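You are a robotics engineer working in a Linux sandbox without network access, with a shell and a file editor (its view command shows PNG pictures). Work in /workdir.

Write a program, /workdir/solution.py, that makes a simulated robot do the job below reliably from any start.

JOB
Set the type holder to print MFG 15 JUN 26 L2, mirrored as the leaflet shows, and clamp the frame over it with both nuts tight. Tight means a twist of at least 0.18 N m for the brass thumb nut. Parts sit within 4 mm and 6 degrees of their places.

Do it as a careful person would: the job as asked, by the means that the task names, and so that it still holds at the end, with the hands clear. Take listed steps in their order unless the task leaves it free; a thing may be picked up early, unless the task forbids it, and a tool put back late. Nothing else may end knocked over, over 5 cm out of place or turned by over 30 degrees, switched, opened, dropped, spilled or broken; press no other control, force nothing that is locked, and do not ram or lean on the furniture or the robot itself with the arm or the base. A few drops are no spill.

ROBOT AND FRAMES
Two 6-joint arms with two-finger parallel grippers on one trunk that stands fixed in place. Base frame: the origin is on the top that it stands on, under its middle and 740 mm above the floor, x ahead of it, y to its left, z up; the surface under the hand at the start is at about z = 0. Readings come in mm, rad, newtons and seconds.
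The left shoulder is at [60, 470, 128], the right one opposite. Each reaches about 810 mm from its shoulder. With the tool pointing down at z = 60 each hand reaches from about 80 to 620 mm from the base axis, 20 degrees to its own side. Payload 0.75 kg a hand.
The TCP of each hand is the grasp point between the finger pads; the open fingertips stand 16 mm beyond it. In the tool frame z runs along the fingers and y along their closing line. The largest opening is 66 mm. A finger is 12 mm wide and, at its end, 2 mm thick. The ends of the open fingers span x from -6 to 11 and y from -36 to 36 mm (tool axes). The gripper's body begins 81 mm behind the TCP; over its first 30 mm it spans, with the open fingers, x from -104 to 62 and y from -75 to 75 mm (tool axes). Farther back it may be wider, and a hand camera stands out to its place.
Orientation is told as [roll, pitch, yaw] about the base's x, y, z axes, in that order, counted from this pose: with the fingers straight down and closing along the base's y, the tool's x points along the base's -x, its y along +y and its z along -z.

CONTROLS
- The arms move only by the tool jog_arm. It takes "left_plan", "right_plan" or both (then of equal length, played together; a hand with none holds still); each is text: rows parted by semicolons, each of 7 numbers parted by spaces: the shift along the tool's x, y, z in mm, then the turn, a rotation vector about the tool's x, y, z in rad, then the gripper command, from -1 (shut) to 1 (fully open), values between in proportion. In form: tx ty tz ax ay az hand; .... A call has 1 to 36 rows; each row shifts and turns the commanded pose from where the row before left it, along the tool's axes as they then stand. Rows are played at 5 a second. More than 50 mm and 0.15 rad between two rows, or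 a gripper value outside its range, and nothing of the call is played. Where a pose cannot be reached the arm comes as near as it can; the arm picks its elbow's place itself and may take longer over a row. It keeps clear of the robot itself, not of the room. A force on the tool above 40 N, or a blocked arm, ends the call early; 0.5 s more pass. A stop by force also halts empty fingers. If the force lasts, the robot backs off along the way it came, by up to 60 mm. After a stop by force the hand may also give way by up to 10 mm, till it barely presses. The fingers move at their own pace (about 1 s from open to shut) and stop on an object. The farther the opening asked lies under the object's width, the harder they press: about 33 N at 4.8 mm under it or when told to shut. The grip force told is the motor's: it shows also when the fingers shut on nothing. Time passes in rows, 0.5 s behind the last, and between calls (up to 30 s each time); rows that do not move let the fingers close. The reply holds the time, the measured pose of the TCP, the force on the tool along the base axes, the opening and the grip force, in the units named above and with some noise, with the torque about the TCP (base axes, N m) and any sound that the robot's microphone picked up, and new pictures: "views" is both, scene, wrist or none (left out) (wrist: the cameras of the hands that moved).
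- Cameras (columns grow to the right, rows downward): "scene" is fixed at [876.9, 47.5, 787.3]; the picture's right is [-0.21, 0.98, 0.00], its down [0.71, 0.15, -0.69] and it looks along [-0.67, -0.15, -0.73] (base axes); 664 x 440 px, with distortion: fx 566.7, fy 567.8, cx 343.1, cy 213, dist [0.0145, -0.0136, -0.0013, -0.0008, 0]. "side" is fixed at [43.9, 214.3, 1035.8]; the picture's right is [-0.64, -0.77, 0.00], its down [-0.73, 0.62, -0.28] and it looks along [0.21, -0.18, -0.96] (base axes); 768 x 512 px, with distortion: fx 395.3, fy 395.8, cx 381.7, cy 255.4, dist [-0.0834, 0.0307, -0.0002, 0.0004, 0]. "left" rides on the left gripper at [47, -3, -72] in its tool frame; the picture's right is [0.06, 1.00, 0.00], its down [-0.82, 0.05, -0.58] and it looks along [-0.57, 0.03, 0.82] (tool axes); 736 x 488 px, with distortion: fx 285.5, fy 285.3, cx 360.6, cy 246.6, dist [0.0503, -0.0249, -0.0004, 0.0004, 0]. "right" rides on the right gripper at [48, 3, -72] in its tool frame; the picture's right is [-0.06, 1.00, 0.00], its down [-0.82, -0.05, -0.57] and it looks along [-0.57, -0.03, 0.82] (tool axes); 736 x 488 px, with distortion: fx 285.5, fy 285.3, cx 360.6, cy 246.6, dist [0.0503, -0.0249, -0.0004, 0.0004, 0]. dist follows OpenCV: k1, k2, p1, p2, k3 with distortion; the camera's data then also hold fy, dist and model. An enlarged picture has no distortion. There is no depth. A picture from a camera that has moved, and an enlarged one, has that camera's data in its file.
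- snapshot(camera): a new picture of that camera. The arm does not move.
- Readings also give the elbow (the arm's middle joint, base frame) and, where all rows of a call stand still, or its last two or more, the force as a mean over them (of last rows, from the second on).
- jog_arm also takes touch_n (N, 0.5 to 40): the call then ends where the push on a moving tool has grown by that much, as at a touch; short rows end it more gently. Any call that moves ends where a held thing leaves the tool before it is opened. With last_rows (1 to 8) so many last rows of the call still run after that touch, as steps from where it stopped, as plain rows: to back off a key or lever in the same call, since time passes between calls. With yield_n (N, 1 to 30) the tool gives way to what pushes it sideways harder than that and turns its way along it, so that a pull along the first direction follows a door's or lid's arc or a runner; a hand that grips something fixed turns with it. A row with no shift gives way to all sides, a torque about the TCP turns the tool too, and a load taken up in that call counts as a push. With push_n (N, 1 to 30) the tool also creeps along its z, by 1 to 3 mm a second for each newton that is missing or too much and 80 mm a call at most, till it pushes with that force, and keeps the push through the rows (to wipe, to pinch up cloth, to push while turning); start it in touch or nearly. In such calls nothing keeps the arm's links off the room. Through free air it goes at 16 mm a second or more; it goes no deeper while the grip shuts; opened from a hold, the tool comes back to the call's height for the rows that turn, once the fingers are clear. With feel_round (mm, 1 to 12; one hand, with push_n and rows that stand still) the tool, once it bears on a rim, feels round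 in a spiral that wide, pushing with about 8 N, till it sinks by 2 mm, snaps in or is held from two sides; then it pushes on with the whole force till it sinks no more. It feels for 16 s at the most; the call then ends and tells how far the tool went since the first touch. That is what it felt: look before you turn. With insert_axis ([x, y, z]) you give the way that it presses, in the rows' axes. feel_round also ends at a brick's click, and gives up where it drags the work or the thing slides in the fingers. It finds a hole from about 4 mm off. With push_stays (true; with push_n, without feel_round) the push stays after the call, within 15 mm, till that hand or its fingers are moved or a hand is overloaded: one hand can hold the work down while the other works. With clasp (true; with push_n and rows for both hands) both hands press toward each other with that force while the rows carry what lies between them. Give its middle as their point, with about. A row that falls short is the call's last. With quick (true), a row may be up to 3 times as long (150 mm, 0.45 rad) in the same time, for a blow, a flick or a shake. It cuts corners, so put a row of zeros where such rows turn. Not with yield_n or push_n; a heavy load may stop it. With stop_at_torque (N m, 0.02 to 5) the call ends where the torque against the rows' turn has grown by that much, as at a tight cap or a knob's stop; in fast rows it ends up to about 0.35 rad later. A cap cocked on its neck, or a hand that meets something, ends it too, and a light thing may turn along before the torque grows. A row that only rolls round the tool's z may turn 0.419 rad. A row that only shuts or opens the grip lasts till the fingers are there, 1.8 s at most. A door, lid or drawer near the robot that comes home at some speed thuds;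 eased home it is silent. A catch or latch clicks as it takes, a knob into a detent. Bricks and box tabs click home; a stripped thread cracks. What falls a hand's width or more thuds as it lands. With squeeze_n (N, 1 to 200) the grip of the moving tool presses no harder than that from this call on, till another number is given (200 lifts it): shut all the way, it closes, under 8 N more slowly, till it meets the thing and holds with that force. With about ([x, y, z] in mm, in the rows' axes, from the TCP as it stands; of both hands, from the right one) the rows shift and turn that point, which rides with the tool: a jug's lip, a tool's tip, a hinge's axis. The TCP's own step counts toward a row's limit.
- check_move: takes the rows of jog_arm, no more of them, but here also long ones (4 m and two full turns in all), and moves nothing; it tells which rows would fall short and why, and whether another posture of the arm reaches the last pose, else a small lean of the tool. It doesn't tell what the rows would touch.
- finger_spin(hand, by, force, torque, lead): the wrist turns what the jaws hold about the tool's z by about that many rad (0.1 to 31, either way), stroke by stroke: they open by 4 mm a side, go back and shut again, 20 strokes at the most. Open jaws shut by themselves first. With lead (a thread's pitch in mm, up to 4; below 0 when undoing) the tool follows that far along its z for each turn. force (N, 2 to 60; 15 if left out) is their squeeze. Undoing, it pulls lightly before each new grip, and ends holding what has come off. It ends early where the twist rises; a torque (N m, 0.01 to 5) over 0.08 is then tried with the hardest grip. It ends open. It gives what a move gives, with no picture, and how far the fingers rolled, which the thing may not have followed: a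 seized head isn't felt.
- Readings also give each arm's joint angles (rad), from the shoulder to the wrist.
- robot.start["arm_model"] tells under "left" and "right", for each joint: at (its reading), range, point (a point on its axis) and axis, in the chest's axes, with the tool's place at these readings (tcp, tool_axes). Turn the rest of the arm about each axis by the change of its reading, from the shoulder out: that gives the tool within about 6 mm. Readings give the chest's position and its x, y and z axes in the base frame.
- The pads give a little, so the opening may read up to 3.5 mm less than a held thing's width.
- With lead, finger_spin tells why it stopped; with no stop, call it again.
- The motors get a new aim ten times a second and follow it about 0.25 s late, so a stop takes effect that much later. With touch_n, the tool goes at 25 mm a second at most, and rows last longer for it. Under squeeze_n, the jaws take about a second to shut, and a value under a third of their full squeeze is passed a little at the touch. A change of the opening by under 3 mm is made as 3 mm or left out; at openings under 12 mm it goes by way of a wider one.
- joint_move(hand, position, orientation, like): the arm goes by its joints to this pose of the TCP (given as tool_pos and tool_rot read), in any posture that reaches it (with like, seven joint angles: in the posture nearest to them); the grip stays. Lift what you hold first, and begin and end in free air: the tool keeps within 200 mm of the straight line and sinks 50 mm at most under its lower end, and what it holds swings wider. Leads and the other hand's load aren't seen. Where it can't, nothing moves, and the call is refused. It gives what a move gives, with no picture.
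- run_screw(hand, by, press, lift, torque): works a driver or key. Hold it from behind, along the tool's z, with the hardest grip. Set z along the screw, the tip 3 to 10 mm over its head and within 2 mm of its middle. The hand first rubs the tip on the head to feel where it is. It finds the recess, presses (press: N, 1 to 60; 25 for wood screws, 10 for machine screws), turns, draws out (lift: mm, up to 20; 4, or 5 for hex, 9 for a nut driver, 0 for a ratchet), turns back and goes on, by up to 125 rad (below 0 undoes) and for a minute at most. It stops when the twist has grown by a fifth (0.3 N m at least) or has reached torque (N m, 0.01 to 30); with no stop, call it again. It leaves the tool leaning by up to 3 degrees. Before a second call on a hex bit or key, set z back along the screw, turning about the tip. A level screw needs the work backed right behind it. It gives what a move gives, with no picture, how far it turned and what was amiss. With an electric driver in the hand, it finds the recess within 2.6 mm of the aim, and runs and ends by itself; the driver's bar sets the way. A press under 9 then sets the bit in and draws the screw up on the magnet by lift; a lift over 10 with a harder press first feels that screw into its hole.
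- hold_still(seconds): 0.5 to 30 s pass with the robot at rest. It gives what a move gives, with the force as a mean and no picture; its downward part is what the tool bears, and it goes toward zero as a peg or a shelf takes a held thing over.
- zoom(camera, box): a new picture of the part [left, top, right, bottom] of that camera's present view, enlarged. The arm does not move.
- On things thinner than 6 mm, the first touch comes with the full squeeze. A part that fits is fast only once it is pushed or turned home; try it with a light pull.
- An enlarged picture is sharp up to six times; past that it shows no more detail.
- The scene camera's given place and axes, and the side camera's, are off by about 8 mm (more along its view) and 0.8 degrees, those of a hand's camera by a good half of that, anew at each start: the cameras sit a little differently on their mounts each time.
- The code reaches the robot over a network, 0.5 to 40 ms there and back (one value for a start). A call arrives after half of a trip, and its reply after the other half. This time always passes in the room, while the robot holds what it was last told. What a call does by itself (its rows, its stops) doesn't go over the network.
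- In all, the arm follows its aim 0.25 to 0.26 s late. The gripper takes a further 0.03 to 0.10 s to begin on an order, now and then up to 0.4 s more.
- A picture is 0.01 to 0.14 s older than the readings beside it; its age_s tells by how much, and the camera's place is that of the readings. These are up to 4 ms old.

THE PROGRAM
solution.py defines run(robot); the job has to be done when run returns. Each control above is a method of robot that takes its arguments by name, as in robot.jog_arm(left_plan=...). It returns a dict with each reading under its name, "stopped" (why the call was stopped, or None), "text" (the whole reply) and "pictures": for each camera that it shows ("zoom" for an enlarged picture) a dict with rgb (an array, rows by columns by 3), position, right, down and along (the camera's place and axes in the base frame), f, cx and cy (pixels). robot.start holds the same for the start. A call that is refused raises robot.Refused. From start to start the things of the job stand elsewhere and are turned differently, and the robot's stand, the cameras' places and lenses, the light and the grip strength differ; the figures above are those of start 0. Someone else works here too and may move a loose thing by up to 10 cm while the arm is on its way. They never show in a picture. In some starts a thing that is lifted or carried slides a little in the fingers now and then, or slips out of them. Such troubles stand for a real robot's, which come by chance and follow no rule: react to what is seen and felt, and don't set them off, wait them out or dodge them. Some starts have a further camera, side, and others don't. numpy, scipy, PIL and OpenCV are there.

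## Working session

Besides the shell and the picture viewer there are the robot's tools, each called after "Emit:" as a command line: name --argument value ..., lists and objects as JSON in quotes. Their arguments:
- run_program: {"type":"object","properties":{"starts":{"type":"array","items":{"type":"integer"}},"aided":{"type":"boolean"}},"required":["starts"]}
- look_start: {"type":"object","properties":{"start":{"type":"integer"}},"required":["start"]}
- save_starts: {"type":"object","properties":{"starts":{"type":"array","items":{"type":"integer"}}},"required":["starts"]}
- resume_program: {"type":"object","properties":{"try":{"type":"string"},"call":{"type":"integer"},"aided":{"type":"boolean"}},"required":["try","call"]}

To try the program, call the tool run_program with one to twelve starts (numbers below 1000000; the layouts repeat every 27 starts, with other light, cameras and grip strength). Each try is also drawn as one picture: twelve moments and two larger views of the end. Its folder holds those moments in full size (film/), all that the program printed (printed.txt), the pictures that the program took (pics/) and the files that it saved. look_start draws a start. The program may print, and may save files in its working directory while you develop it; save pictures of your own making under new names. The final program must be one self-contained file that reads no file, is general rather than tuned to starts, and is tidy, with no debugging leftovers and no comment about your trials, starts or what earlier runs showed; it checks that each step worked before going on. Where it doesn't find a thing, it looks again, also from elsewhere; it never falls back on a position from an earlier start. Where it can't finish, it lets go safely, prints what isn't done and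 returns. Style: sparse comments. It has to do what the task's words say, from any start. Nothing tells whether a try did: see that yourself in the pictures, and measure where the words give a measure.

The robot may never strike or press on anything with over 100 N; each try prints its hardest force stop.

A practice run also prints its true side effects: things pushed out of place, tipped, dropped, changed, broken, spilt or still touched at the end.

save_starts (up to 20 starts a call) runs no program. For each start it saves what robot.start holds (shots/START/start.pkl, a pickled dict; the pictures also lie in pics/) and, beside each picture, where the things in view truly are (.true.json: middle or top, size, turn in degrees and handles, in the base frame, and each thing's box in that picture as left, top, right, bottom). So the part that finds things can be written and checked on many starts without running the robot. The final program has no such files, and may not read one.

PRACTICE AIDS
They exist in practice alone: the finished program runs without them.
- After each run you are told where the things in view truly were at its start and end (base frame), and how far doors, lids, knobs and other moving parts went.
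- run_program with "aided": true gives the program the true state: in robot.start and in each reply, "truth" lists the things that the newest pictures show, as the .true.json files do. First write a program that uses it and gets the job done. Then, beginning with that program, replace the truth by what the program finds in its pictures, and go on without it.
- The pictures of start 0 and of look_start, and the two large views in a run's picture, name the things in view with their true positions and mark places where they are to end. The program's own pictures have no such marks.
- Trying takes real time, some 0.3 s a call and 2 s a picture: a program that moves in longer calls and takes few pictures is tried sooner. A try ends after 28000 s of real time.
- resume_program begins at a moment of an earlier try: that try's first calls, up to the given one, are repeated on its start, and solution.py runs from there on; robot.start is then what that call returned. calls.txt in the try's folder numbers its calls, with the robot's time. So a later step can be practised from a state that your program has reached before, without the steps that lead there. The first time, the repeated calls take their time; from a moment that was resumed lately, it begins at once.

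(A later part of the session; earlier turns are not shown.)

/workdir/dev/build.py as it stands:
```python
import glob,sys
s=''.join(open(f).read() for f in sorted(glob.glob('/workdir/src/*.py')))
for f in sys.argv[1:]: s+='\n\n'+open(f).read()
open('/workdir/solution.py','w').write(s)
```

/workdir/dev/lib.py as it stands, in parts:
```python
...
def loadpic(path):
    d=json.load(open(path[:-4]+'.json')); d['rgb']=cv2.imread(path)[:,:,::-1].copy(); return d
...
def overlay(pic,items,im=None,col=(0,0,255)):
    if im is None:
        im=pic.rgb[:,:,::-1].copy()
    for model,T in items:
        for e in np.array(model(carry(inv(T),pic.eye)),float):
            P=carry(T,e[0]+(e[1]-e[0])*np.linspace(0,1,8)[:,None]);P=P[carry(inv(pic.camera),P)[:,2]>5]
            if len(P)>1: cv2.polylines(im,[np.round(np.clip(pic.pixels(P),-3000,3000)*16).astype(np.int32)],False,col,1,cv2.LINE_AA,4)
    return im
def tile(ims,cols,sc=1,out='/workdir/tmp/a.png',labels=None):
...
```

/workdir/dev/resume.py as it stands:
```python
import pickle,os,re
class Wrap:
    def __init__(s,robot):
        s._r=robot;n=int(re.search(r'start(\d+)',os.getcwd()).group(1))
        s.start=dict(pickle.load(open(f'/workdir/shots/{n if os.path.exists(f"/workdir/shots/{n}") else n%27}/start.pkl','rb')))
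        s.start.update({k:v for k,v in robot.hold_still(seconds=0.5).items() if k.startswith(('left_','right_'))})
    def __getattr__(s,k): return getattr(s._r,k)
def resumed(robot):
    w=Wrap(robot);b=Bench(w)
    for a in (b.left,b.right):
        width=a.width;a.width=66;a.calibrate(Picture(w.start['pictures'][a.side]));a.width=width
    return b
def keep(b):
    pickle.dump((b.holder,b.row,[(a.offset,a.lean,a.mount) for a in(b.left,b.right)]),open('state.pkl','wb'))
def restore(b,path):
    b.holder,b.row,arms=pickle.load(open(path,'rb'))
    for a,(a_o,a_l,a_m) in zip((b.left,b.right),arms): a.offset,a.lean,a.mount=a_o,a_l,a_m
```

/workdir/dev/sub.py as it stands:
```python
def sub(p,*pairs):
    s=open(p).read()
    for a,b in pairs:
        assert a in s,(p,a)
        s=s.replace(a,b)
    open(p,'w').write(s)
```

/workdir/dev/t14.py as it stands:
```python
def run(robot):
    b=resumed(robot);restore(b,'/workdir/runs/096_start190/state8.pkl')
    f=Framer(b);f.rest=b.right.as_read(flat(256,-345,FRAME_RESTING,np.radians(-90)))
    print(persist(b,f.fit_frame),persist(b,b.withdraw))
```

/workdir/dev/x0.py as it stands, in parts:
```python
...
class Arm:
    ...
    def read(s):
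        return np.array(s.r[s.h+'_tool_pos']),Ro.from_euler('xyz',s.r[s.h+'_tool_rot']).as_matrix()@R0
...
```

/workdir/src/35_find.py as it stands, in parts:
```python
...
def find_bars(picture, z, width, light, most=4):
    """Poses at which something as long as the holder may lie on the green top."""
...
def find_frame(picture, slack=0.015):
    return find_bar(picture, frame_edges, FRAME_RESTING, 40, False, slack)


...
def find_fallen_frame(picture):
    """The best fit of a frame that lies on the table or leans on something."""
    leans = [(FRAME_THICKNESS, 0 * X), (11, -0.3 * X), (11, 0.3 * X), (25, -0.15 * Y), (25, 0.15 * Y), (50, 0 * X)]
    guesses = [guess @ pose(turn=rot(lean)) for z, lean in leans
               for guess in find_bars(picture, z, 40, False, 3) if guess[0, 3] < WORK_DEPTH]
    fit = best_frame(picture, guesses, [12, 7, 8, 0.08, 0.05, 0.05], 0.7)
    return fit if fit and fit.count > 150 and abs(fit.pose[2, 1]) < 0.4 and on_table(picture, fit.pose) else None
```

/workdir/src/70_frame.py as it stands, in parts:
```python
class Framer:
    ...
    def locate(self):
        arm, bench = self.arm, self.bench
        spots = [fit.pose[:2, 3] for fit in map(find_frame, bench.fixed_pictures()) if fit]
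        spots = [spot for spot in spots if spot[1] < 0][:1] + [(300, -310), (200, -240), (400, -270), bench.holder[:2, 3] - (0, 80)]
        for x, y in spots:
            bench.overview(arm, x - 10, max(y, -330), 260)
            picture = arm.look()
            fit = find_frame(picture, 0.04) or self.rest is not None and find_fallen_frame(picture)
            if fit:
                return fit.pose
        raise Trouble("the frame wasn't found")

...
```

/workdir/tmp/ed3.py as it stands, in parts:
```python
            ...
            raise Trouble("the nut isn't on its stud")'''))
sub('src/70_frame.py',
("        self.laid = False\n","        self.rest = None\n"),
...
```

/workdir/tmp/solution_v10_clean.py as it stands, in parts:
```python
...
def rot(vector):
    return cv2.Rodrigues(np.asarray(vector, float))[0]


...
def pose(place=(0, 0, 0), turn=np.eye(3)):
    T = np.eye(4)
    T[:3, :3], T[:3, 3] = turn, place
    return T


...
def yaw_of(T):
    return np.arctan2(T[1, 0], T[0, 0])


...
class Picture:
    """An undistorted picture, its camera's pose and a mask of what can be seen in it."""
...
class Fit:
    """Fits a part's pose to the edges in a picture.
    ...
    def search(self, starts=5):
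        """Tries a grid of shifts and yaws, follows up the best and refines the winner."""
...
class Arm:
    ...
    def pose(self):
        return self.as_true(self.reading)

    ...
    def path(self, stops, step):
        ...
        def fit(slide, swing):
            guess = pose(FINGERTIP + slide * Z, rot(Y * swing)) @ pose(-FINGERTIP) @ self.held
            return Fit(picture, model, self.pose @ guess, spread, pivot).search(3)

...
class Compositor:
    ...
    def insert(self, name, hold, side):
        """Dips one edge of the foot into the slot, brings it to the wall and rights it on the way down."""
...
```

```bash
cd /workdir && cat > tmp/tg.py <<'E'
import sys
exec(open('/workdir/dev/lib.py').read())
run='/workdir/runs/100_start190/pics/'
fs=sorted(glob.glob(run+'*_right.png'))
seen=0
for f in fs:
    d=loadpic(f)
    if d['position'][2]<290 : continue
    seen+=1
    if seen>14: break
    p=Picture(d);t=time.time()
    a=find_frame(p,0.04);b=find_fallen_frame(p)
    s=lambda fit: fit and (fit.pose[:3,3].round().tolist(),round(fit.score,2),fit.count,np.degrees(np.arcsin(fit.pose[2,:2])).round().tolist())
    print(f[-13:],np.round(d['position']),s(a),s(b),round(time.time()-t,1))
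E
timeout 560 python3 tmp/tg.py
```

```text
384_right.png [141. -50. 327.] ([206.0, -81.0, 3.0], 0.94, 281, [4.0, 2.0]) ([205.0, -80.0, 4.0], 0.94, 223, [4.0, 19.0]) 1.6
385_right.png [141. -50. 327.] ([206.0, -81.0, 3.0], 0.93, 277, [4.0, 2.0]) ([205.0, -80.0, 4.0], 0.95, 224, [5.0, 19.0]) 1.6
409_right.png [ 237. -335.  328.] None None 1.2
410_right.png [ 237. -335.  328.] None None 1.2
412_right.png [ 167. -229.  328.] None None 1.3
413_right.png [ 167. -229.  328.] None None 1.3
415_right.png [ 361. -265.  327.] None None 1.2
416_right.png [ 361. -265.  327.] None None 1.3
418_right.png [ 191. -114.  330.] None None 1.4
419_right.png [ 191. -114.  330.] None None 1.5
434_right.png [ 266. -335.  327.] None None 1.3
435_right.png [ 266. -335.  327.] None None 1.3
437_right.png [ 169. -266.  329.] None None 1.4
438_right.png [ 169. -266.  329.] None None 1.4
```

```bash
cd /workdir && cat > tmp/th.py <<'E'
exec(open('/workdir/dev/lib.py').read())
run='/workdir/runs/100_start190/pics/'
ims=[]
for n in (412,418):
    p=Picture(loadpic(run+f'{n}_right.png'))
    G=find_bars(p,11,40,False,4)
    print(n,[(g[:2,3].round().tolist(),round(np.degrees(yaw_of(g)))) for g in G])
    im=overlay(p,[(frame_edges,g) for g in G])
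    for g in G:
      for r in(-0.3,0,0.3):
        fit=Fit(p,frame_edges,g@pose(turn=rot(X*r)),[12,7,8,0.08,0.05,0.05]).search(3)
        if fit.score>0.55: print('  ',r,fit.pose[:3,3],round(fit.score,2),fit.count,np.degrees(np.arcsin(fit.pose[2,:2])))
    ims.append(im)
tile(ims,2)
E
python3 tmp/th.py
```

```text
412 [([436.0, -136.0], -162), ([448.0, -380.0], -18), ([516.0, -396.0], -13), ([172.0, 52.0], -162)]
   -0.3 [174.38  56.17   5.64] 0.68 119 [ 1.15 -5.92]
   0 [172.78  51.18  10.21] 0.66 117 [ 0.98 -1.68]
   0.3 [178.26  51.86   5.37] 0.61 126 [ 0.88 28.02]
418 [([464.0, -260.0], -18), ([452.0, -56.0], -81), ([264.0, 64.0], -90), ([396.0, -236.0], -18)]
   -0.3 [452.86 -58.59   6.48] 0.56 123 [ -0.19 -21.94]
```

View /workdir/tmp/a.png

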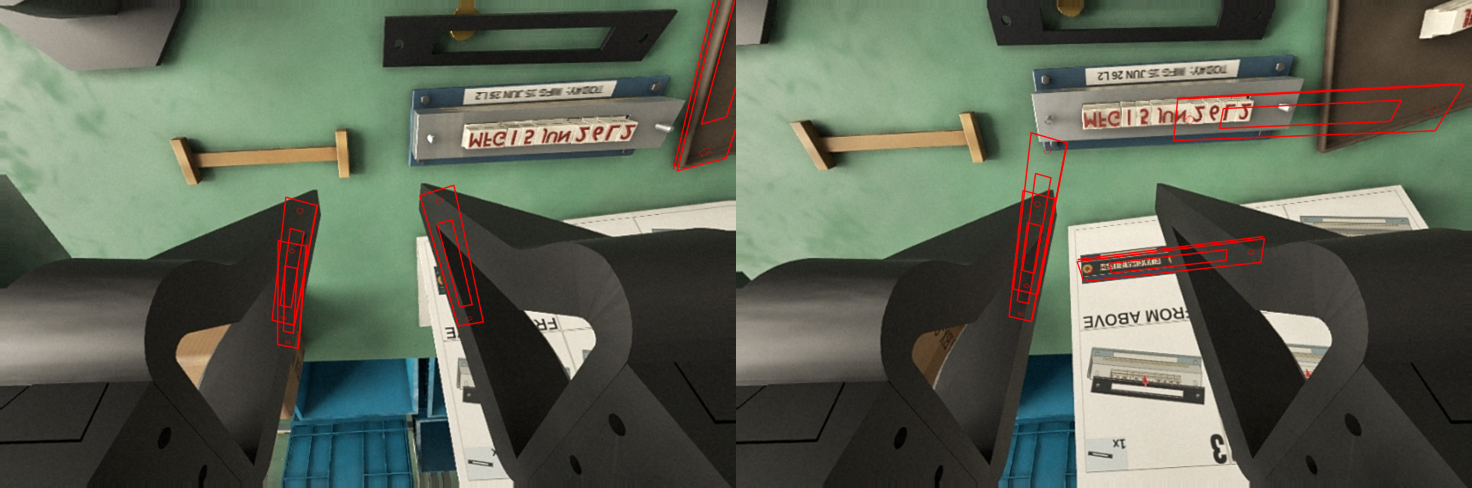

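```bash
cd /workdir && cat > tmp/ed.py <<'E'
import sys;sys.path.insert(0,'/workdir/dev')
from sub import sub
sub('src/70_frame.py',
('''        spots = [spot for spot in spots if spot[1] < 0][:1] + [(300, -310), (200, -240), (400, -270), bench.holder[:2, 3] - (0, 80)]
        for x, y in spots:
''','''        further = [(300, -310), (200, -240), (400, -270), bench.holder[:2, 3] - (0, 80), (140, -130)]
        for x, y in [spot for spot in spots if spot[1] < 0][:1] + further:
'''))
E
python3 tmp/ed.py; python3 dev/build.py dev/resume.py dev/t14.py dev/debug.py; python3 dev/callat.py 100_start190 423 3; head -n 3 runs/100_start190/calls.txt
```

```text
356 420.4 s jog_arm
357 421.5 s jog_arm
358 422.6 s jog_arm
1 3.7 s jog_arm
2 6.1 s jog_arm
3 6.1 s snapshot
```

Emit:
resume_program --try "100_start190" --call 358

```text
start 190: the program ran to its end; ended at 487 s after 45 calls; force stops 0; side effects: none; picture: runs/102_start190/film.png
truly, at the start (base frame, mm): mfg type middle [209.0, 279.0, 19.0], turned -73.0 degrees; figure one type middle [119.0, 191.0, 19.0], turned -73.0 degrees; figure five type middle [190.0, 152.0, 19.0], turned -73.0 degrees; june type middle [138.0, 318.0, 19.0], turned -73.0 degrees; figure two type middle [85.0, 301.0, 19.0], turned -73.0 degrees; figure six type middle [243.0, 168.0, 19.0], turned -73.0 degrees; letter l type middle [155.0, 263.0, 19.0], turned -73.0 degrees; figure two type middle [226.0, 224.0, 19.0], turned -73.0 degrees; clamp frame middle [256.0, -345.0, 17.0], turned -90.0 degrees; brass thumb nut middle [144.0, -135.0, 6.0], turned 90.0 degrees; brass thumb nut middle [34.0, -262.0, 6.0], turned -89.0 degrees; leaflet middle [454.0, 56.0, 133.0], turned -85.0 degrees; figure three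 type middle [192.0, 334.0, 19.0], turned -73.0 degrees; july type middle [172.0, 207.0, 19.0], turned -73.0 degrees; type case middle [164.0, 235.0, 6.0], turned -73.0 degrees; figure seven type middle [102.0, 246.0, 19.0], turned -73.0 degrees
truly, at the end (base frame, mm): mfg type middle [235.0, -111.0, 39.0], turned -90.0 degrees; figure one type middle [235.0, -86.0, 39.0], turned -90.0 degrees; figure five type middle [235.0, -72.0, 39.0], turned -90.0 degrees; june type middle [235.0, -47.0, 39.0], turned -90.0 degrees; figure two type middle [235.0, 20.0, 39.0], turned -90.0 degrees; figure six type middle [235.0, -8.0, 39.0], turned -90.0 degrees; letter l type middle [235.0, 6.0, 39.0], turned -90.0 degrees; figure two type middle [235.0, -22.0, 39.0], turned -90.0 degrees; clamp frame middle [235.0, -49.0, 39.0], turned -90.0 degrees; brass thumb nut middle [144.0, -135.0, 6.0], turned 90.0 degrees; brass thumb nut middle [34.0, -262.0, 6.0], turned -89.0 degrees; figure three type middle [192.0, 334.0, 19.0], turned -73.0 degrees; frame rest middle [255.0, -345.0, 7.0], turned -90.0 degrees; july type middle [172.0, 207.0, 19.0], turned -73.0 degrees; type case middle [164.0, 235.0, 6.0], turned -73.0 degrees; figure seven type middle [102.0, 246.0, 19.0], turned -73.0 degrees
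True True
```

Emit:
resume_program --try "093_start190" --call 333

```text
start 190: the program ran to its end; ended at 578 s after 136 calls; force stops 0; side effects: none; picture: runs/103_start190/film.png
truly, at the start (base frame, mm): mfg type middle [209.0, 279.0, 19.0], turned -73.0 degrees; figure one type middle [119.0, 191.0, 19.0], turned -73.0 degrees; figure five type middle [190.0, 152.0, 19.0], turned -73.0 degrees; june type middle [138.0, 318.0, 19.0], turned -73.0 degrees; figure two type middle [85.0, 301.0, 19.0], turned -73.0 degrees; figure six type middle [243.0, 168.0, 19.0], turned -73.0 degrees; letter l type middle [155.0, 263.0, 19.0], turned -73.0 degrees; figure two type middle [226.0, 224.0, 19.0], turned -73.0 degrees; clamp frame middle [256.0, -345.0, 17.0], turned -90.0 degrees; brass thumb nut middle [144.0, -135.0, 6.0], turned 90.0 degrees; brass thumb nut middle [34.0, -262.0, 6.0], turned -89.0 degrees; leaflet middle [454.0, 56.0, 133.0], turned -85.0 degrees; figure three type middle [192.0, 334.0, 19.0], turned -73.0 degrees; july type middle [172.0, 207.0, 19.0], turned -73.0 degrees; type case middle [164.0, 235.0, 6.0], turned -73.0 degrees; figure seven type middle [102.0, 246.0, 19.0], turned -73.0 degrees
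truly, at the end (base frame, mm): mfg type middle [235.0, -111.0, 39.0], turned -90.0 degrees; figure one type middle [235.0, -86.0, 39.0], turned -90.0 degrees; figure five type middle [235.0, -72.0, 39.0], turned -90.0 degrees; june type middle [235.0, -47.0, 39.0], turned -90.0 degrees; figure two type middle [235.0, 20.0, 39.0], turned -90.0 degrees; figure six type middle [235.0, -8.0, 39.0], turned -90.0 degrees; letter l type middle [235.0, 6.0, 39.0], turned -90.0 degrees; figure two type middle [235.0, -22.0, 39.0], turned -90.0 degrees; clamp frame middle [235.0, -49.0, 39.0], turned -90.0 degrees; brass thumb nut middle [144.0, -135.0, 6.0], turned 90.0 degrees; brass thumb nut middle [34.0, -262.0, 6.0], turned -89.0 degrees; figure three type middle [192.0, 334.0, 19.0], turned -73.0 degrees; frame rest middle [254.0, -345.0, 7.0], turned -90.0 degrees; july type middle [172.0, 207.0, 19.0], turned -73.0 degrees; type case middle [164.0, 235.0, 6.0], turned -73.0 degrees; figure seven type middle [102.0, 246.0, 19.0], turned -73.0 degrees
417  the frame is held by one bar only
461  the frame has slid in the fingers
502  the frame has slid in the fingers
True True
```

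```bash
cd /workdir && python3 dev/build.py && python3 -c "import ast;ast.parse(open('solution.py').read())" && cp solution.py tmp/solution_v11_clean.py && mkdir -p tmp/src_v11 && cp src/*.py tmp/src_v11/ && grep -c "pickle\|open(" solution.py; awk 'length>135' solution.py | wc -l; sed -n '/^class Framer/,/    def check_held/p' solution.py
```

```text
0
0
class Framer:
    """Lays the frame over the line with the right hand."""

    OPEN, PINCH, BAR, CARRY = 54.0, 21.0, 14.65, 120.0

    def __init__(self, bench):
        self.bench, self.arm = bench, bench.right
        self.rest = None

    def locate(self):
        arm, bench = self.arm, self.bench
        spots = [fit.pose[:2, 3] for fit in map(find_frame, bench.fixed_pictures()) if fit]
        further = [(300, -310), (200, -240), (400, -270), bench.holder[:2, 3] - (0, 80), (140, -130)]
        for x, y in [spot for spot in spots if spot[1] < 0][:1] + further:
            bench.overview(arm, x - 10, max(y, -330), 260)
            picture = arm.look()
            fit = find_frame(picture, 0.04) or self.rest is not None and find_fallen_frame(picture)
            if fit:
                return fit.pose
        raise Trouble("the frame wasn't found")

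    def measure(self, guess, spread, rolls=(0,)):
        picture = self.arm.look()
        picture.free = picture.without(*self.bench.row_bodies())
        fits = [Fit(picture, frame_edges, guess @ pose(turn=rot(X * roll)), spread).search() for roll in rolls]
        fit = max(fits, key=lambda fit: fit.score + 0.05 * (fit is fits[0]))
        if fit.score < 0.55 or fit.count < 60:
            raise Trouble("the frame wasn't seen clearly")
        return fit.pose

    def rolls(self, T):
        """How the frame may lean at this place, the likeliest way first."""
        if self.rest is None:
            return [0]
        if self.bench.beside_holder(T) and not self.bench.beside_holder(T, (200, 58)):
            return [-0.27 * np.sign(carry(inv(self.bench.holder), T[:3, 3])[1]), 0]
        return [0, -0.2, 0.2]

    def adapted(self, T, hold):
        """The hold for a frame that may lean: with the hand rolled less, and its fingertips above the holder."""
        roll = np.arcsin(T[2, 1])
        grasp = T @ pose(turn=rot(X * (np.clip(roll, -0.3, 0.3) - roll))) @ hold
        bar = carry(hold, FINGERTIP)[1]
        sides = abs(bar) - 20, 20 - abs(bar)
        edge = carry(T, [(0, bar + v, -FRAME_THICKNESS) for v in sides])[:, 2].min()
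        tip = carry(grasp, [FINGERTIP + Y * v for v in sides])[:, 2].min()
        lowest = -np.inf if self.bench.beside_holder(T) else HOLDER_TOP + 1.2
        return inv(T) @ shifted(grasp, Z * (max(edge - 2.5, lowest) - tip))

    def best_hold(self, T):
        """The hold with which the frame can be laid, and the nearest one with which it can be taken.

        Where there is no room for that, a hold by one bar with which it can be put back on its rest.
        """
        arm, bench = self.arm, self.bench
        bars = (0,) if self.rest is None or not bench.beside_holder(T) else (0, -self.BAR, self.BAR)
        for bar, aside, tilt, yaw in product(bars, (0, 15, -15, 30, -30, 45, -45), (0, -0.15, 0.15, -0.3, 0.3), (np.pi, 0)):
            hold = pointing((aside, bar, -FRAME_THICKNESS - 2.5), yaw, tilt) @ pose(-FINGERTIP)
            grip = self.adapted(T, hold)
            opening, goal = (self.PINCH, arm.as_true(self.rest)) if bar else (self.OPEN, bench.in_holder(0, 0, 20))
            if ((bench.clearance(T @ grip, opening) > 2 or not bench.beside_holder(T))
                    and arm.reaches(goal @ hold, bend=0.9) and bench.can_take(arm, T @ grip, self.CARRY)):
                arm.opening = opening
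                return hold, grip
        raise Trouble("the frame is out of reach")

    def pick(self, T):
        arm, bench = self.arm, self.bench
        T = T @ flat(0, 0, 0, np.pi * (abs(wrap(yaw_of(T) - yaw_of(bench.holder))) > np.pi / 2))
        fallen = self.rest is not None and T[2, 3] < FRAME_RESTING - 5
        hold, grip = self.best_hold(shifted(T, Z * 25 * fallen))
        bench.travel(arm, shifted(T @ grip, Z * 75), self.CARRY, 6)
        T = self.measure(T, [8, 8, 6, 0.05, 0.03, 0.04], self.rolls(T))
        if fallen or T[2, 2] < 0.995 or bench.beside_holder(T) and bench.clearance(T @ grip, arm.opening) < 2:
            hold, grip = self.best_hold(T)
            bench.travel(arm, shifted(T @ grip, Z * 75), self.CARRY, 6)
        arm.settle(shifted(T @ grip, Z * 25), 2.5, 2)
        T = self.measure(T, [2, 2, 2, 0.01, 0.01, 0.01])
        part = pose(Y * carry(hold, FINGERTIP)[1])
        bench.take(arm, T @ grip, T @ part, lift=0)
        if not 5 < arm.width < 42:
            raise Trouble("the fingers didn't shut on the frame")
        self.rest = arm.as_read(T) if self.rest is None else self.rest
        arm.origin = self.rest @ part
        arm.move(shifted(T @ grip, Z * 14), step=6)
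        if arm.opened == self.PINCH:
            raise Trouble("the frame is held by one bar only")
        self.check_held(hold)
        return hold

    def check_held(self, hold):
```

Emit:
run_program --starts '[198,199,200,201,202,203,204,205,206,207,208,209]'

```text
start 198: the program ran to its end; ended at 982 s after 590 calls; force stops 0; side effects: none; picture: runs/104_start198/film.png
truly, at the start (base frame, mm): mfg type middle [398.0, 330.0, 19.0], turned -83.0 degrees; figure one type middle [294.0, 258.0, 19.0], turned -83.0 degrees; figure five type middle [357.0, 208.0, 19.0], turned -83.0 degrees; june type middle [335.0, 380.0, 19.0], turned -83.0 degrees; figure two type middle [280.0, 373.0, 19.0], turned -83.0 degrees; figure six type middle [413.0, 215.0, 19.0], turned -83.0 degrees; letter l type middle [342.0, 323.0, 19.0], turned -83.0 degrees; figure two type middle [405.0, 272.0, 19.0], turned -83.0 degrees; clamp frame middle [320.0, -342.0, 17.0], turned -99.0 degrees; brass thumb nut middle [296.0, -181.0, 6.0], turned -73.0 degrees; brass thumb nut middle [159.0, -371.0, 6.0], turned -125.0 degrees; leaflet middle [584.0, -24.0, 133.0], turned -94.0 degrees; exp type middle [302.0, 201.0, 19.0], turned -83.0 degrees; july type middle [350.0, 265.0, 19.0], turned -83.0 degrees; figure seven type middle [287.0, 316.0, 19.0], turned -83.0 degrees; type case middle [346.0, 294.0, 6.0], turned -83.0 degrees
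truly, at the end (base frame, mm): mfg type middle [285.0, -61.0, 39.0], turned -90.0 degrees; figure one type middle [285.0, -36.0, 39.0], turned -90.0 degrees; figure five type middle [285.0, -22.0, 39.0], turned -90.0 degrees; june type middle [285.0, 3.0, 39.0], turned -90.0 degrees; figure two type middle [285.0, 28.0, 39.0], turned -90.0 degrees; figure six type middle [285.0, 42.0, 39.0], turned -90.0 degrees; letter l type middle [285.0, 56.0, 39.0], turned -90.0 degrees; figure two type middle [285.0, 70.0, 39.0], turned -90.0 degrees; clamp frame middle [285.0, -1.0, 39.0], turned -90.0 degrees; brass thumb nut middle [285.0, 112.0, 47.0], turned 5.0 degrees; brass thumb nut middle [285.0, -112.0, 47.0], turned -65.0 degrees; figure seven type middle [287.0, 316.0, 19.0], turned -83.0 degrees; frame rest middle [321.0, -342.0, 7.0], turned -99.0 degrees; july type middle [350.0, 265.0, 19.0], turned -83.0 degrees; type case middle [346.0, 294.0, 6.0], turned -83.0 degrees; exp type middle [302.0, 201.0, 19.0], turned -83.0 degrees

start 199: the program ran to its end; ended at 949 s after 538 calls; force stops 0; side effects: none; picture: runs/104_start199/film.png
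truly, at the start (base frame, mm): mfg type middle [256.0, 246.0, 19.0], turned -120.0 degrees; figure one type middle [130.0, 252.0, 19.0], turned -120.0 degrees; figure five type middle [149.0, 174.0, 19.0], turned -120.0 degrees; june type middle [237.0, 324.0, 19.0], turned -120.0 degrees; figure two type middle [189.0, 352.0, 19.0], turned -120.0 degrees; figure six type middle [197.0, 146.0, 19.0], turned -120.0 degrees; letter l type middle [208.0, 274.0, 19.0], turned -120.0 degrees; figure two type middle [227.0, 196.0, 19.0], turned -120.0 degrees; clamp frame middle [238.0, -322.0, 17.0], turned -99.0 degrees; brass thumb nut middle [354.0, -16.0, 6.0], turned -74.0 degrees; brass thumb nut middle [380.0, -119.0, 6.0], turned -117.0 degrees; sealed box carton middle [600.0, -440.0, 65.0], turned -86.0 degrees; frame rest middle [238.0, -322.0, 7.0], turned -99.0 degrees; figure three type middle [285.0, 296.0, 19.0], turned -120.0 degrees; figure seven type middle [159.0, 302.0, 19.0], turned -120.0 degrees; july type middle [178.0, 224.0, 19.0], turned -120.0 degrees
truly, at the end (base frame, mm): mfg type middle [285.0, -61.0, 39.0], turned -90.0 degrees; figure one type middle [285.0, -36.0, 39.0], turned -90.0 degrees; figure five type middle [285.0, -22.0, 39.0], turned -90.0 degrees; june type middle [285.0, 3.0, 39.0], turned -90.0 degrees; figure two type middle [285.0, 28.0, 39.0], turned -90.0 degrees; figure six type middle [285.0, 42.0, 39.0], turned -90.0 degrees; letter l type middle [285.0, 56.0, 39.0], turned -90.0 degrees; figure two type middle [285.0, 71.0, 39.0], turned -90.0 degrees; clamp frame middle [285.0, -1.0, 39.0], turned -90.0 degrees; brass thumb nut middle [285.0, 112.0, 47.0], turned -107.0 degrees; brass thumb nut middle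 [285.0, -112.0, 47.0], turned -130.0 degrees; figure three type middle [285.0, 296.0, 19.0], turned -120.0 degrees; figure seven type middle [159.0, 302.0, 19.0], turned -120.0 degrees; frame rest middle [238.0, -322.0, 7.0], turned -99.0 degrees; july type middle [178.0, 224.0, 19.0], turned -120.0 degrees; type case middle [193.0, 249.0, 6.0], turned -120.0 degrees

start 200: the program ran to its end; ended at 1150 s after 696 calls; force stops 0; side effects: none; picture: runs/104_start200/film.png
truly, at the start (base frame, mm): mfg type middle [259.0, 253.0, 19.0], turned -111.0 degrees; figure one type middle [134.0, 238.0, 19.0], turned -111.0 degrees; figure five type middle [165.0, 164.0, 19.0], turned -111.0 degrees; june type middle [227.0, 327.0, 19.0], turned -111.0 degrees; figure two type middle [175.0, 347.0, 19.0], turned -111.0 degrees; figure six type middle [218.0, 144.0, 19.0], turned -111.0 degrees; letter l type middle [207.0, 272.0, 19.0], turned -111.0 degrees; figure two type middle [238.0, 198.0, 19.0], turned -111.0 degrees; clamp frame middle [263.0, -333.0, 17.0], turned -81.0 degrees; brass thumb nut middle [174.0, -79.0, 6.0], turned -83.0 degrees; brass thumb nut middle [298.0, -74.0, 6.0], turned -166.0 degrees; leaflet middle [494.0, -102.0, 133.0], turned -77.0 degrees; figure three type middle [280.0, 307.0, 19.0], turned -111.0 degrees; type case middle [196.0, 245.0, 6.0], turned -111.0 degrees; figure seven type middle [154.0, 292.0, 19.0], turned -111.0 degrees; july type middle [186.0, 218.0, 19.0], turned -111.0 degrees
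truly, at the end (base frame, mm): mfg type middle [235.0, -111.0, 39.0], turned -90.0 degrees; figure one type middle [235.0, -86.0, 39.0], turned -90.0 degrees; figure five type middle [235.0, -72.0, 39.0], turned -90.0 degrees; june type middle [235.0, -47.0, 39.0], turned -90.0 degrees; figure two type middle [235.0, -22.0, 39.0], turned -90.0 degrees; figure six type middle [235.0, -8.0, 39.0], turned -90.0 degrees; letter l type middle [235.0, 6.0, 39.0], turned -90.0 degrees; figure two type middle [235.0, 20.0, 39.0], turned -90.0 degrees; clamp frame middle [235.0, -50.0, 39.0], turned -90.0 degrees; brass thumb nut middle [235.0, -162.0, 47.0], turned 125.0 degrees; brass thumb nut middle [235.0, 62.0, 47.0], turned 180.0 degrees; figure three type middle [280.0, 307.0, 19.0], turned -111.0 degrees; frame rest middle [263.0, -333.0, 7.0], turned -81.0 degrees; figure seven type middle [154.0, 292.0, 19.0], turned -111.0 degrees; type case middle [196.0, 245.0, 6.0], turned -111.0 degrees; july type middle [186.0, 218.0, 19.0], turned -111.0 degrees

start 201: the program ran to its end; ended at 932 s after 520 calls; force stops 0; side effects: none; picture: runs/104_start201/film.png
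truly, at the start (base frame, mm): mfg type middle [283.0, 245.0, 19.0], turned -96.0 degrees; figure one type middle [165.0, 199.0, 19.0], turned -96.0 degrees; figure five type middle [215.0, 136.0, 19.0], turned -96.0 degrees; june type middle [233.0, 309.0, 19.0], turned -96.0 degrees; figure two type middle [178.0, 315.0, 19.0], turned -96.0 degrees; figure six type middle [270.0, 130.0, 19.0], turned -96.0 degrees; letter l type middle [227.0, 251.0, 19.0], turned -96.0 degrees; figure two type middle [277.0, 187.0, 19.0], turned -96.0 degrees; clamp frame middle [267.0, -286.0, 17.0], turned -115.0 degrees; brass thumb nut middle [55.0, -181.0, 6.0], turned 65.0 degrees; brass thumb nut middle [301.0, -8.0, 6.0], turned -39.0 degrees; leaflet middle [468.0, 30.0, 133.0], turned -92.0 degrees; figure three type middle [289.0, 303.0, 19.0], turned -96.0 degrees; july type middle [221.0, 193.0, 19.0], turned -96.0 degrees; figure seven type middle [172.0, 257.0, 19.0], turned -96.0 degrees; type case middle [224.0, 222.0, 6.0], turned -96.0 degrees
truly, at the end (base frame, mm): mfg type middle [185.0, -111.0, 39.0], turned -90.0 degrees; figure one type middle [185.0, -86.0, 39.0], turned -90.0 degrees; figure five type middle [185.0, -72.0, 39.0], turned -90.0 degrees; june type middle [185.0, -47.0, 39.0], turned -90.0 degrees; figure two type middle [185.0, -22.0, 39.0], turned -90.0 degrees; figure six type middle [185.0, -8.0, 39.0], turned -90.0 degrees; letter l type middle [185.0, 6.0, 39.0], turned -90.0 degrees; figure two type middle [185.0, 20.0, 39.0], turned -90.0 degrees; clamp frame middle [185.0, -50.0, 39.0], turned -90.0 degrees; brass thumb nut middle [185.0, -162.0, 47.0], turned -14.0 degrees; brass thumb nut middle [185.0, 62.0, 47.0],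 turned 37.0 degrees; figure three type middle [289.0, 303.0, 19.0], turned -96.0 degrees; frame rest middle [266.0, -286.0, 7.0], turned -115.0 degrees; figure seven type middle [172.0, 257.0, 19.0], turned -96.0 degrees; type case middle [224.0, 222.0, 6.0], turned -96.0 degrees; july type middle [221.0, 193.0, 19.0], turned -96.0 degrees

start 202: the program ran to its end; ended at 933 s after 515 calls; force stops 0; side effects: none; picture: runs/104_start202/film.png
truly, at the start (base frame, mm): mfg type middle [269.0, 305.0, 19.0], turned -74.0 degrees; figure one type middle [178.0, 218.0, 19.0], turned -74.0 degrees; figure five type middle [248.0, 178.0, 19.0], turned -74.0 degrees; june type middle [199.0, 345.0, 19.0], turned -74.0 degrees; figure two type middle [145.0, 329.0, 19.0], turned -74.0 degrees; figure six type middle [301.0, 194.0, 19.0], turned -74.0 degrees; letter l type middle [215.0, 289.0, 19.0], turned -74.0 degrees; figure two type middle [285.0, 249.0, 19.0], turned -74.0 degrees; clamp frame middle [207.0, -344.0, 17.0], turned -87.0 degrees; brass thumb nut middle [314.0, -436.0, 6.0], turned 171.0 degrees; brass thumb nut middle [321.0, -183.0, 6.0], turned -36.0 degrees; sealed box carton middle [550.0, -490.0, 65.0], turned -86.0 degrees; figure three type middle [252.0, 361.0, 19.0], turned -74.0 degrees; july type middle [231.0, 234.0, 19.0], turned -74.0 degrees; frame rest middle [207.0, -344.0, 7.0], turned -87.0 degrees; type case middle [223.0, 261.0, 6.0], turned -74.0 degrees
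truly, at the end (base frame, mm): mfg type middle [235.0, -111.0, 39.0], turned -90.0 degrees; figure one type middle [235.0, -86.0, 39.0], turned -90.0 degrees; figure five type middle [235.0, -72.0, 39.0], turned -90.0 degrees; june type middle [235.0, -47.0, 39.0], turned -90.0 degrees; figure two type middle [235.0, -22.0, 39.0], turned -90.0 degrees; figure six type middle [235.0, -8.0, 39.0], turned -90.0 degrees; letter l type middle [235.0, 6.0, 39.0], turned -90.0 degrees; figure two type middle [235.0, 20.0, 39.0], turned -90.0 degrees; clamp frame middle [235.0, -50.0, 39.0], turned -90.0 degrees; brass thumb nut middle [235.0, -162.0, 47.0], turned -142.0 degrees; brass thumb nut middle [235.0, 62.0, 47.0], turned -23.0 degrees; figure three type middle [252.0, 361.0, 19.0], turned -74.0 degrees; frame rest middle [207.0, -344.0, 7.0], turned -87.0 degrees; july type middle [231.0, 234.0, 19.0], turned -74.0 degrees; figure seven type middle [161.0, 273.0, 19.0], turned -74.0 degrees; type case middle [223.0, 261.0, 6.0], turned -74.0 degrees

start 203: the program ran to its end; ended at 983 s after 529 calls; force stops 0; side effects: none; picture: runs/104_start203/film.png
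truly, at the start (base frame, mm): mfg type middle [292.0, 305.0, 19.0], turned -80.0 degrees; figure one type middle [191.0, 229.0, 19.0], turned -80.0 degrees; figure five type middle [256.0, 182.0, 19.0], turned -80.0 degrees; june type middle [227.0, 353.0, 19.0], turned -80.0 degrees; figure two type middle [172.0, 344.0, 19.0], turned -80.0 degrees; figure six type middle [312.0, 191.0, 19.0], turned -80.0 degrees; letter l type middle [237.0, 296.0, 19.0], turned -80.0 degrees; figure two type middle [302.0, 248.0, 19.0], turned -80.0 degrees; clamp frame middle [240.0, -351.0, 17.0], turned -84.0 degrees; brass thumb nut middle [396.0, -50.0, 6.0], turned 88.0 degrees; brass thumb nut middle [350.0, -10.0, 6.0], turned 83.0 degrees; sealed box carton middle [600.0, -440.0, 65.0], turned -86.0 degrees; frame rest middle [240.0, -351.0, 7.0], turned -84.0 degrees; figure three type middle [282.0, 363.0, 19.0], turned -80.0 degrees; july type middle [247.0, 239.0, 19.0], turned -80.0 degrees; figure seven type middle [182.0, 287.0, 19.0], turned -80.0 degrees
truly, at the end (base frame, mm): mfg type middle [285.0, -60.0, 39.0], turned -90.0 degrees; figure one type middle [285.0, -35.0, 39.0], turned -90.0 degrees; figure five type middle [285.0, -21.0, 39.0], turned -90.0 degrees; june type middle [285.0, 4.0, 39.0], turned -90.0 degrees; figure two type middle [285.0, 29.0, 39.0], turned -90.0 degrees; figure six type middle [285.0, 43.0, 39.0], turned -90.0 degrees; letter l type middle [285.0, 57.0, 39.0], turned -90.0 degrees; figure two type middle [285.0, 71.0, 39.0], turned -90.0 degrees; clamp frame middle [285.0, 1.0, 39.0], turned -90.0 degrees; brass thumb nut middle [285.0, -112.0, 47.0], turned -102.0 degrees; brass thumb nut middle [285.0, 112.0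, 47.0], turned 72.0 degrees; figure three type middle [282.0, 363.0, 19.0], turned -80.0 degrees; figure seven type middle [182.0, 287.0, 19.0], turned -80.0 degrees; frame rest middle [240.0, -351.0, 7.0], turned -84.0 degrees; july type middle [247.0, 239.0, 19.0], turned -80.0 degrees; type case middle [242.0, 267.0, 6.0], turned -80.0 degrees

start 204: the program ran to its end; ended at 1047 s after 602 calls; force stops 0; side effects: none; picture: runs/104_start204/film.png
truly, at the start (base frame, mm): mfg type middle [317.0, 315.0, 19.0], turned -72.0 degrees; figure one type middle [229.0, 225.0, 19.0], turned -72.0 degrees; figure five type middle [300.0, 187.0, 19.0], turned -72.0 degrees; june type middle [246.0, 352.0, 19.0], turned -72.0 degrees; figure two type middle [192.0, 335.0, 19.0], turned -72.0 degrees; figure six type middle [353.0, 205.0, 19.0], turned -72.0 degrees; letter l type middle [264.0, 297.0, 19.0], turned -72.0 degrees; figure two type middle [335.0, 260.0, 19.0], turned -72.0 degrees; clamp frame middle [348.0, -352.0, 17.0], turned -82.0 degrees; brass thumb nut middle [350.0, -42.0, 6.0], turned -1.0 degrees; brass thumb nut middle [125.0, -125.0, 6.0], turned -140.0 degrees; leaflet middle [546.0, -52.0, 133.0], turned -91.0 degrees; figure three type middle [299.0, 370.0, 19.0], turned -72.0 degrees; july type middle [282.0, 242.0, 19.0], turned -72.0 degrees; type case middle [273.0, 270.0, 6.0], turned -72.0 degrees; exp type middle [247.0, 170.0, 19.0], turned -72.0 degrees
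truly, at the end (base frame, mm): mfg type middle [235.0, -111.0, 39.0], turned -90.0 degrees; figure one type middle [235.0, -86.0, 39.0], turned -90.0 degrees; figure five type middle [235.0, -72.0, 39.0], turned -90.0 degrees; june type middle [235.0, -47.0, 39.0], turned -90.0 degrees; figure two type middle [235.0, -22.0, 39.0], turned -90.0 degrees; figure six type middle [235.0, -8.0, 39.0], turned -90.0 degrees; letter l type middle [235.0, 6.0, 39.0], turned -90.0 degrees; figure two type middle [235.0, 20.0, 39.0], turned -90.0 degrees; clamp frame middle [235.0, -51.0, 39.0], turned -90.0 degrees; brass thumb nut middle [235.0, 62.0, 47.0], turned 131.0 degrees; brass thumb nut middle [235.0, -162.0, 47.0], turned -52.0 degrees; figure seven type middle [210.0, 280.0, 19.0], turned -72.0 degrees; figure three type middle [299.0, 370.0, 19.0], turned -72.0 degrees; july type middle [282.0, 242.0, 19.0], turned -72.0 degrees; type case middle [273.0, 270.0, 6.0], turned -72.0 degrees; frame rest middle [349.0, -352.0, 7.0], turned -82.0 degrees

start 205: the program ran to its end; ended at 938 s after 508 calls; force stops 0; side effects: none; picture: runs/104_start205/film.png
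truly, at the start (base frame, mm): mfg type middle [349.0, 263.0, 19.0], turned -93.0 degrees; figure one type middle [234.0, 210.0, 19.0], turned -93.0 degrees; figure five type middle [287.0, 150.0, 19.0], turned -93.0 degrees; june type middle [295.0, 324.0, 19.0], turned -93.0 degrees; figure two type middle [239.0, 326.0, 19.0], turned -93.0 degrees; figure six type middle [343.0, 147.0, 19.0], turned -93.0 degrees; letter l type middle [293.0, 266.0, 19.0], turned -93.0 degrees; figure two type middle [346.0, 205.0, 19.0], turned -93.0 degrees; clamp frame middle [305.0, -340.0, 17.0], turned -63.0 degrees; brass thumb nut middle [373.0, 38.0, 6.0], turned -83.0 degrees; brass thumb nut middle [292.0, -59.0, 6.0], turned -83.0 degrees; exp type middle [232.0, 152.0, 19.0], turned -93.0 degrees; figure three type middle [351.0, 321.0, 19.0], turned -93.0 degrees; july type middle [290.0, 208.0, 19.0], turned -93.0 degrees; figure seven type middle [237.0, 268.0, 19.0], turned -93.0 degrees; type case middle [291.0, 237.0, 6.0], turned -93.0 degrees
truly, at the end (base frame, mm): mfg type middle [235.0, -111.0, 39.0], turned -90.0 degrees; figure one type middle [235.0, -86.0, 39.0], turned -90.0 degrees; figure five type middle [235.0, -72.0, 39.0], turned -90.0 degrees; june type middle [235.0, -47.0, 39.0], turned -90.0 degrees; figure two type middle [235.0, -22.0, 39.0], turned -90.0 degrees; figure six type middle [235.0, -8.0, 39.0], turned -90.0 degrees; letter l type middle [235.0, 6.0, 39.0], turned -90.0 degrees; figure two type middle [235.0, 20.0, 39.0], turned -90.0 degrees; clamp frame middle [235.0, -50.0, 39.0], turned -90.0 degrees; brass thumb nut middle [235.0, 62.0, 47.0], turned 94.0 degrees; brass thumb nut middle [235.0, -162.0, 47.0],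 turned -85.0 degrees; figure seven type middle [237.0, 268.0, 19.0], turned -93.0 degrees; frame rest middle [306.0, -339.0, 7.0], turned -63.0 degrees; figure three type middle [351.0, 321.0, 19.0], turned -93.0 degrees; july type middle [290.0, 208.0, 19.0], turned -93.0 degrees; type case middle [291.0, 237.0, 6.0], turned -93.0 degrees

start 206: the program ran to its end; ended at 964 s after 533 calls; force stops 0; side effects: none; picture: runs/104_start206/film.png
truly, at the start (base frame, mm): mfg type middle [299.0, 313.0, 19.0], turned -75.0 degrees; figure one type middle [205.0, 228.0, 19.0], turned -75.0 degrees; figure five type middle [275.0, 186.0, 19.0], turned -75.0 degrees; june type middle [229.0, 354.0, 19.0], turned -75.0 degrees; figure two type middle [175.0, 340.0, 19.0], turned -75.0 degrees; figure six type middle [329.0, 201.0, 19.0], turned -75.0 degrees; letter l type middle [244.0, 298.0, 19.0], turned -75.0 degrees; figure two type middle [314.0, 257.0, 19.0], turned -75.0 degrees; clamp frame middle [354.0, -308.0, 17.0], turned -88.0 degrees; brass thumb nut middle [183.0, -199.0, 6.0], turned -60.0 degrees; brass thumb nut middle [321.0, -69.0, 6.0], turned 88.0 degrees; leaflet middle [515.0, 16.0, 133.0], turned -90.0 degrees; figure three type middle [284.0, 369.0, 19.0], turned -75.0 degrees; july type middle [260.0, 242.0, 19.0], turned -75.0 degrees; type case middle [252.0, 270.0, 6.0], turned -75.0 degrees; figure seven type middle [190.0, 284.0, 19.0], turned -75.0 degrees
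truly, at the end (base frame, mm): mfg type middle [235.0, -111.0, 39.0], turned -90.0 degrees; figure one type middle [235.0, -86.0, 39.0], turned -90.0 degrees; figure five type middle [235.0, -72.0, 39.0], turned -90.0 degrees; june type middle [235.0, -47.0, 39.0], turned -90.0 degrees; figure two type middle [235.0, -22.0, 39.0], turned -90.0 degrees; figure six type middle [235.0, -8.0, 39.0], turned -90.0 degrees; letter l type middle [235.0, 6.0, 39.0], turned -90.0 degrees; figure two type middle [235.0, 20.0, 39.0], turned -90.0 degrees; clamp frame middle [235.0, -50.0, 39.0], turned -90.0 degrees; brass thumb nut middle [235.0, -162.0, 47.0], turned -49.0 degrees; brass thumb nut middle [235.0, 62.0, 47.0], turned -117.0 degrees; figure three type middle [284.0, 369.0, 19.0], turned -75.0 degrees; figure seven type middle [190.0, 284.0, 19.0], turned -75.0 degrees; july type middle [260.0, 242.0, 19.0], turned -75.0 degrees; type case middle [252.0, 270.0, 6.0], turned -75.0 degrees; frame rest middle [355.0, -308.0, 7.0], turned -88.0 degrees

start 207: the program ran to its end; ended at 967 s after 534 calls; force stops 0; side effects: none; picture: runs/104_start207/film.png
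truly, at the start (base frame, mm): mfg type middle [271.0, 261.0, 19.0], turned -96.0 degrees; figure one type middle [153.0, 215.0, 19.0], turned -96.0 degrees; figure five type middle [203.0, 151.0, 19.0], turned -96.0 degrees; june type middle [221.0, 324.0, 19.0], turned -96.0 degrees; figure two type middle [166.0, 330.0, 19.0], turned -96.0 degrees; figure six type middle [259.0, 145.0, 19.0], turned -96.0 degrees; letter l type middle [215.0, 267.0, 19.0], turned -96.0 degrees; figure two type middle [265.0, 203.0, 19.0], turned -96.0 degrees; clamp frame middle [220.0, -366.0, 17.0], turned -92.0 degrees; brass thumb nut middle [338.0, -127.0, 6.0], turned -105.0 degrees; brass thumb nut middle [200.0, -74.0, 6.0], turned -121.0 degrees; leaflet middle [498.0, 67.0, 133.0], turned -92.0 degrees; figure three type middle [277.0, 318.0, 19.0], turned -96.0 degrees; july type middle [209.0, 209.0, 19.0], turned -96.0 degrees; type case middle [212.0, 238.0, 6.0], turned -96.0 degrees; figure seven type middle [159.0, 272.0, 19.0], turned -96.0 degrees
truly, at the end (base frame, mm): mfg type middle [285.0, -111.0, 39.0], turned -90.0 degrees; figure one type middle [285.0, -86.0, 39.0], turned -90.0 degrees; figure five type middle [285.0, -72.0, 39.0], turned -90.0 degrees; june type middle [285.0, -47.0, 39.0], turned -90.0 degrees; figure two type middle [285.0, -22.0, 39.0], turned -90.0 degrees; figure six type middle [285.0, -8.0, 39.0], turned -90.0 degrees; letter l type middle [285.0, 6.0, 39.0], turned -90.0 degrees; figure two type middle [285.0, 20.0, 39.0], turned -90.0 degrees; clamp frame middle [285.0, -49.0, 39.0], turned -90.0 degrees; brass thumb nut middle [285.0, -162.0, 47.0], turned -106.0 degrees; brass thumb nut middle [285.0, 62.0, 47.0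], turned -113.0 degrees; figure three type middle [277.0, 318.0, 19.0], turned -96.0 degrees; frame rest middle [221.0, -366.0, 7.0], turned -92.0 degrees; figure seven type middle [159.0, 272.0, 19.0], turned -96.0 degrees; july type middle [209.0, 209.0, 19.0], turned -96.0 degrees; type case middle [212.0, 238.0, 6.0], turned -96.0 degrees

start 208: the program ran to its end; ended at 905 s after 488 calls; force stops 0; side effects: none; picture: runs/104_start208/film.png
truly, at the start (base frame, mm): mfg type middle [290.0, 248.0, 19.0], turned -116.0 degrees; figure one type middle [164.0, 245.0, 19.0], turned -116.0 degrees; figure five type middle [189.0, 168.0, 19.0], turned -116.0 degrees; june type middle [265.0, 325.0, 19.0], turned -116.0 degrees; figure two type middle [215.0, 349.0, 19.0], turned -116.0 degrees; figure six type middle [239.0, 144.0, 19.0], turned -116.0 degrees; letter l type middle [240.0, 273.0, 19.0], turned -116.0 degrees; figure two type middle [265.0, 196.0, 19.0], turned -116.0 degrees; clamp frame middle [327.0, -362.0, 17.0], turned -83.0 degrees; brass thumb nut middle [109.0, 0.0, 6.0], turned -96.0 degrees; brass thumb nut middle [192.0, -230.0, 6.0], turned 132.0 degrees; leaflet middle [496.0, 33.0, 133.0], turned -88.0 degrees; july type middle [214.0, 220.0, 19.0], turned -116.0 degrees; figure three type middle [315.0, 300.0, 19.0], turned -116.0 degrees; type case middle [227.0, 247.0, 6.0], turned -116.0 degrees; figure seven type middle [189.0, 297.0, 19.0], turned -116.0 degrees
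truly, at the end (base frame, mm): mfg type middle [235.0, -111.0, 39.0], turned -90.0 degrees; figure one type middle [235.0, -86.0, 39.0], turned -90.0 degrees; figure five type middle [235.0, -72.0, 39.0], turned -90.0 degrees; june type middle [235.0, -47.0, 39.0], turned -90.0 degrees; figure two type middle [235.0, -22.0, 39.0], turned -90.0 degrees; figure six type middle [235.0, -8.0, 39.0], turned -90.0 degrees; letter l type middle [235.0, 6.0, 39.0], turned -90.0 degrees; figure two type middle [235.0, 20.0, 39.0], turned -90.0 degrees; clamp frame middle [235.0, -51.0, 39.0], turned -90.0 degrees; brass thumb nut middle [235.0, 62.0, 47.0], turned -89.0 degrees; brass thumb nut middle [235.0, -162.0, 47.0], turned -158.0 degrees; figure seven type middle [189.0, 297.0, 19.0], turned -116.0 degrees; figure three type middle [315.0, 300.0, 19.0], turned -116.0 degrees; july type middle [214.0, 220.0, 19.0], turned -116.0 degrees; frame rest middle [327.0, -362.0, 7.0], turned -83.0 degrees; type case middle [227.0, 246.0, 6.0], turned -116.0 degrees

start 209: the program ran to its end; ended at 990 s after 668 calls; force stops 0; side effects: none; picture: runs/104_start209/film.png
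truly, at the start (base frame, mm): mfg type middle [276.0, 292.0, 19.0], turned -63.0 degrees; figure one type middle [202.0, 189.0, 19.0], turned -63.0 degrees; figure five type middle [279.0, 163.0, 19.0], turned -63.0 degrees; june type middle [200.0, 318.0, 19.0], turned -63.0 degrees; figure two type middle [150.0, 293.0, 19.0], turned -63.0 degrees; figure six type middle [328.0, 188.0, 19.0], turned -63.0 degrees; letter l type middle [226.0, 266.0, 19.0], turned -63.0 degrees; figure two type middle [302.0, 240.0, 19.0], turned -63.0 degrees; clamp frame middle [208.0, -388.0, 17.0], turned -76.0 degrees; brass thumb nut middle [182.0, -165.0, 6.0], turned 142.0 degrees; brass thumb nut middle [369.0, -287.0, 6.0], turned 176.0 degrees; leaflet middle [535.0, -105.0, 133.0], turned -93.0 degrees; july type middle [252.0, 215.0, 19.0], turned -63.0 degrees; exp type middle [229.0, 137.0, 19.0], turned -63.0 degrees; type case middle [239.0, 240.0, 6.0], turned -63.0 degrees; figure seven type middle [176.0, 241.0, 19.0], turned -63.0 degrees
truly, at the end (base frame, mm): mfg type middle [235.0, -111.0, 39.0], turned -90.0 degrees; figure one type middle [235.0, -86.0, 39.0], turned -90.0 degrees; figure five type middle [235.0, -72.0, 39.0], turned -90.0 degrees; june type middle [235.0, -47.0, 39.0], turned -90.0 degrees; figure two type middle [235.0, -22.0, 39.0], turned -90.0 degrees; figure six type middle [235.0, -8.0, 39.0], turned -90.0 degrees; letter l type middle [235.0, 6.0, 39.0], turned -90.0 degrees; figure two type middle [235.0, 20.0, 39.0], turned -90.0 degrees; clamp frame middle [235.0, -49.0, 39.0], turned -90.0 degrees; brass thumb nut middle [235.0, 62.0, 47.0], turned 118.0 degrees; brass thumb nut middle [235.0, -162.0, 47.0], turned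 -103.0 degrees; figure three type middle [250.0, 343.0, 19.0], turned -63.0 degrees; frame rest middle [209.0, -388.0, 7.0], turned -77.0 degrees; figure seven type middle [176.0, 241.0, 19.0], turned -63.0 degrees; july type middle [252.0, 214.0, 19.0], turned -63.0 degrees; type case middle [239.0, 240.0, 6.0], turned -63.0 degrees
```

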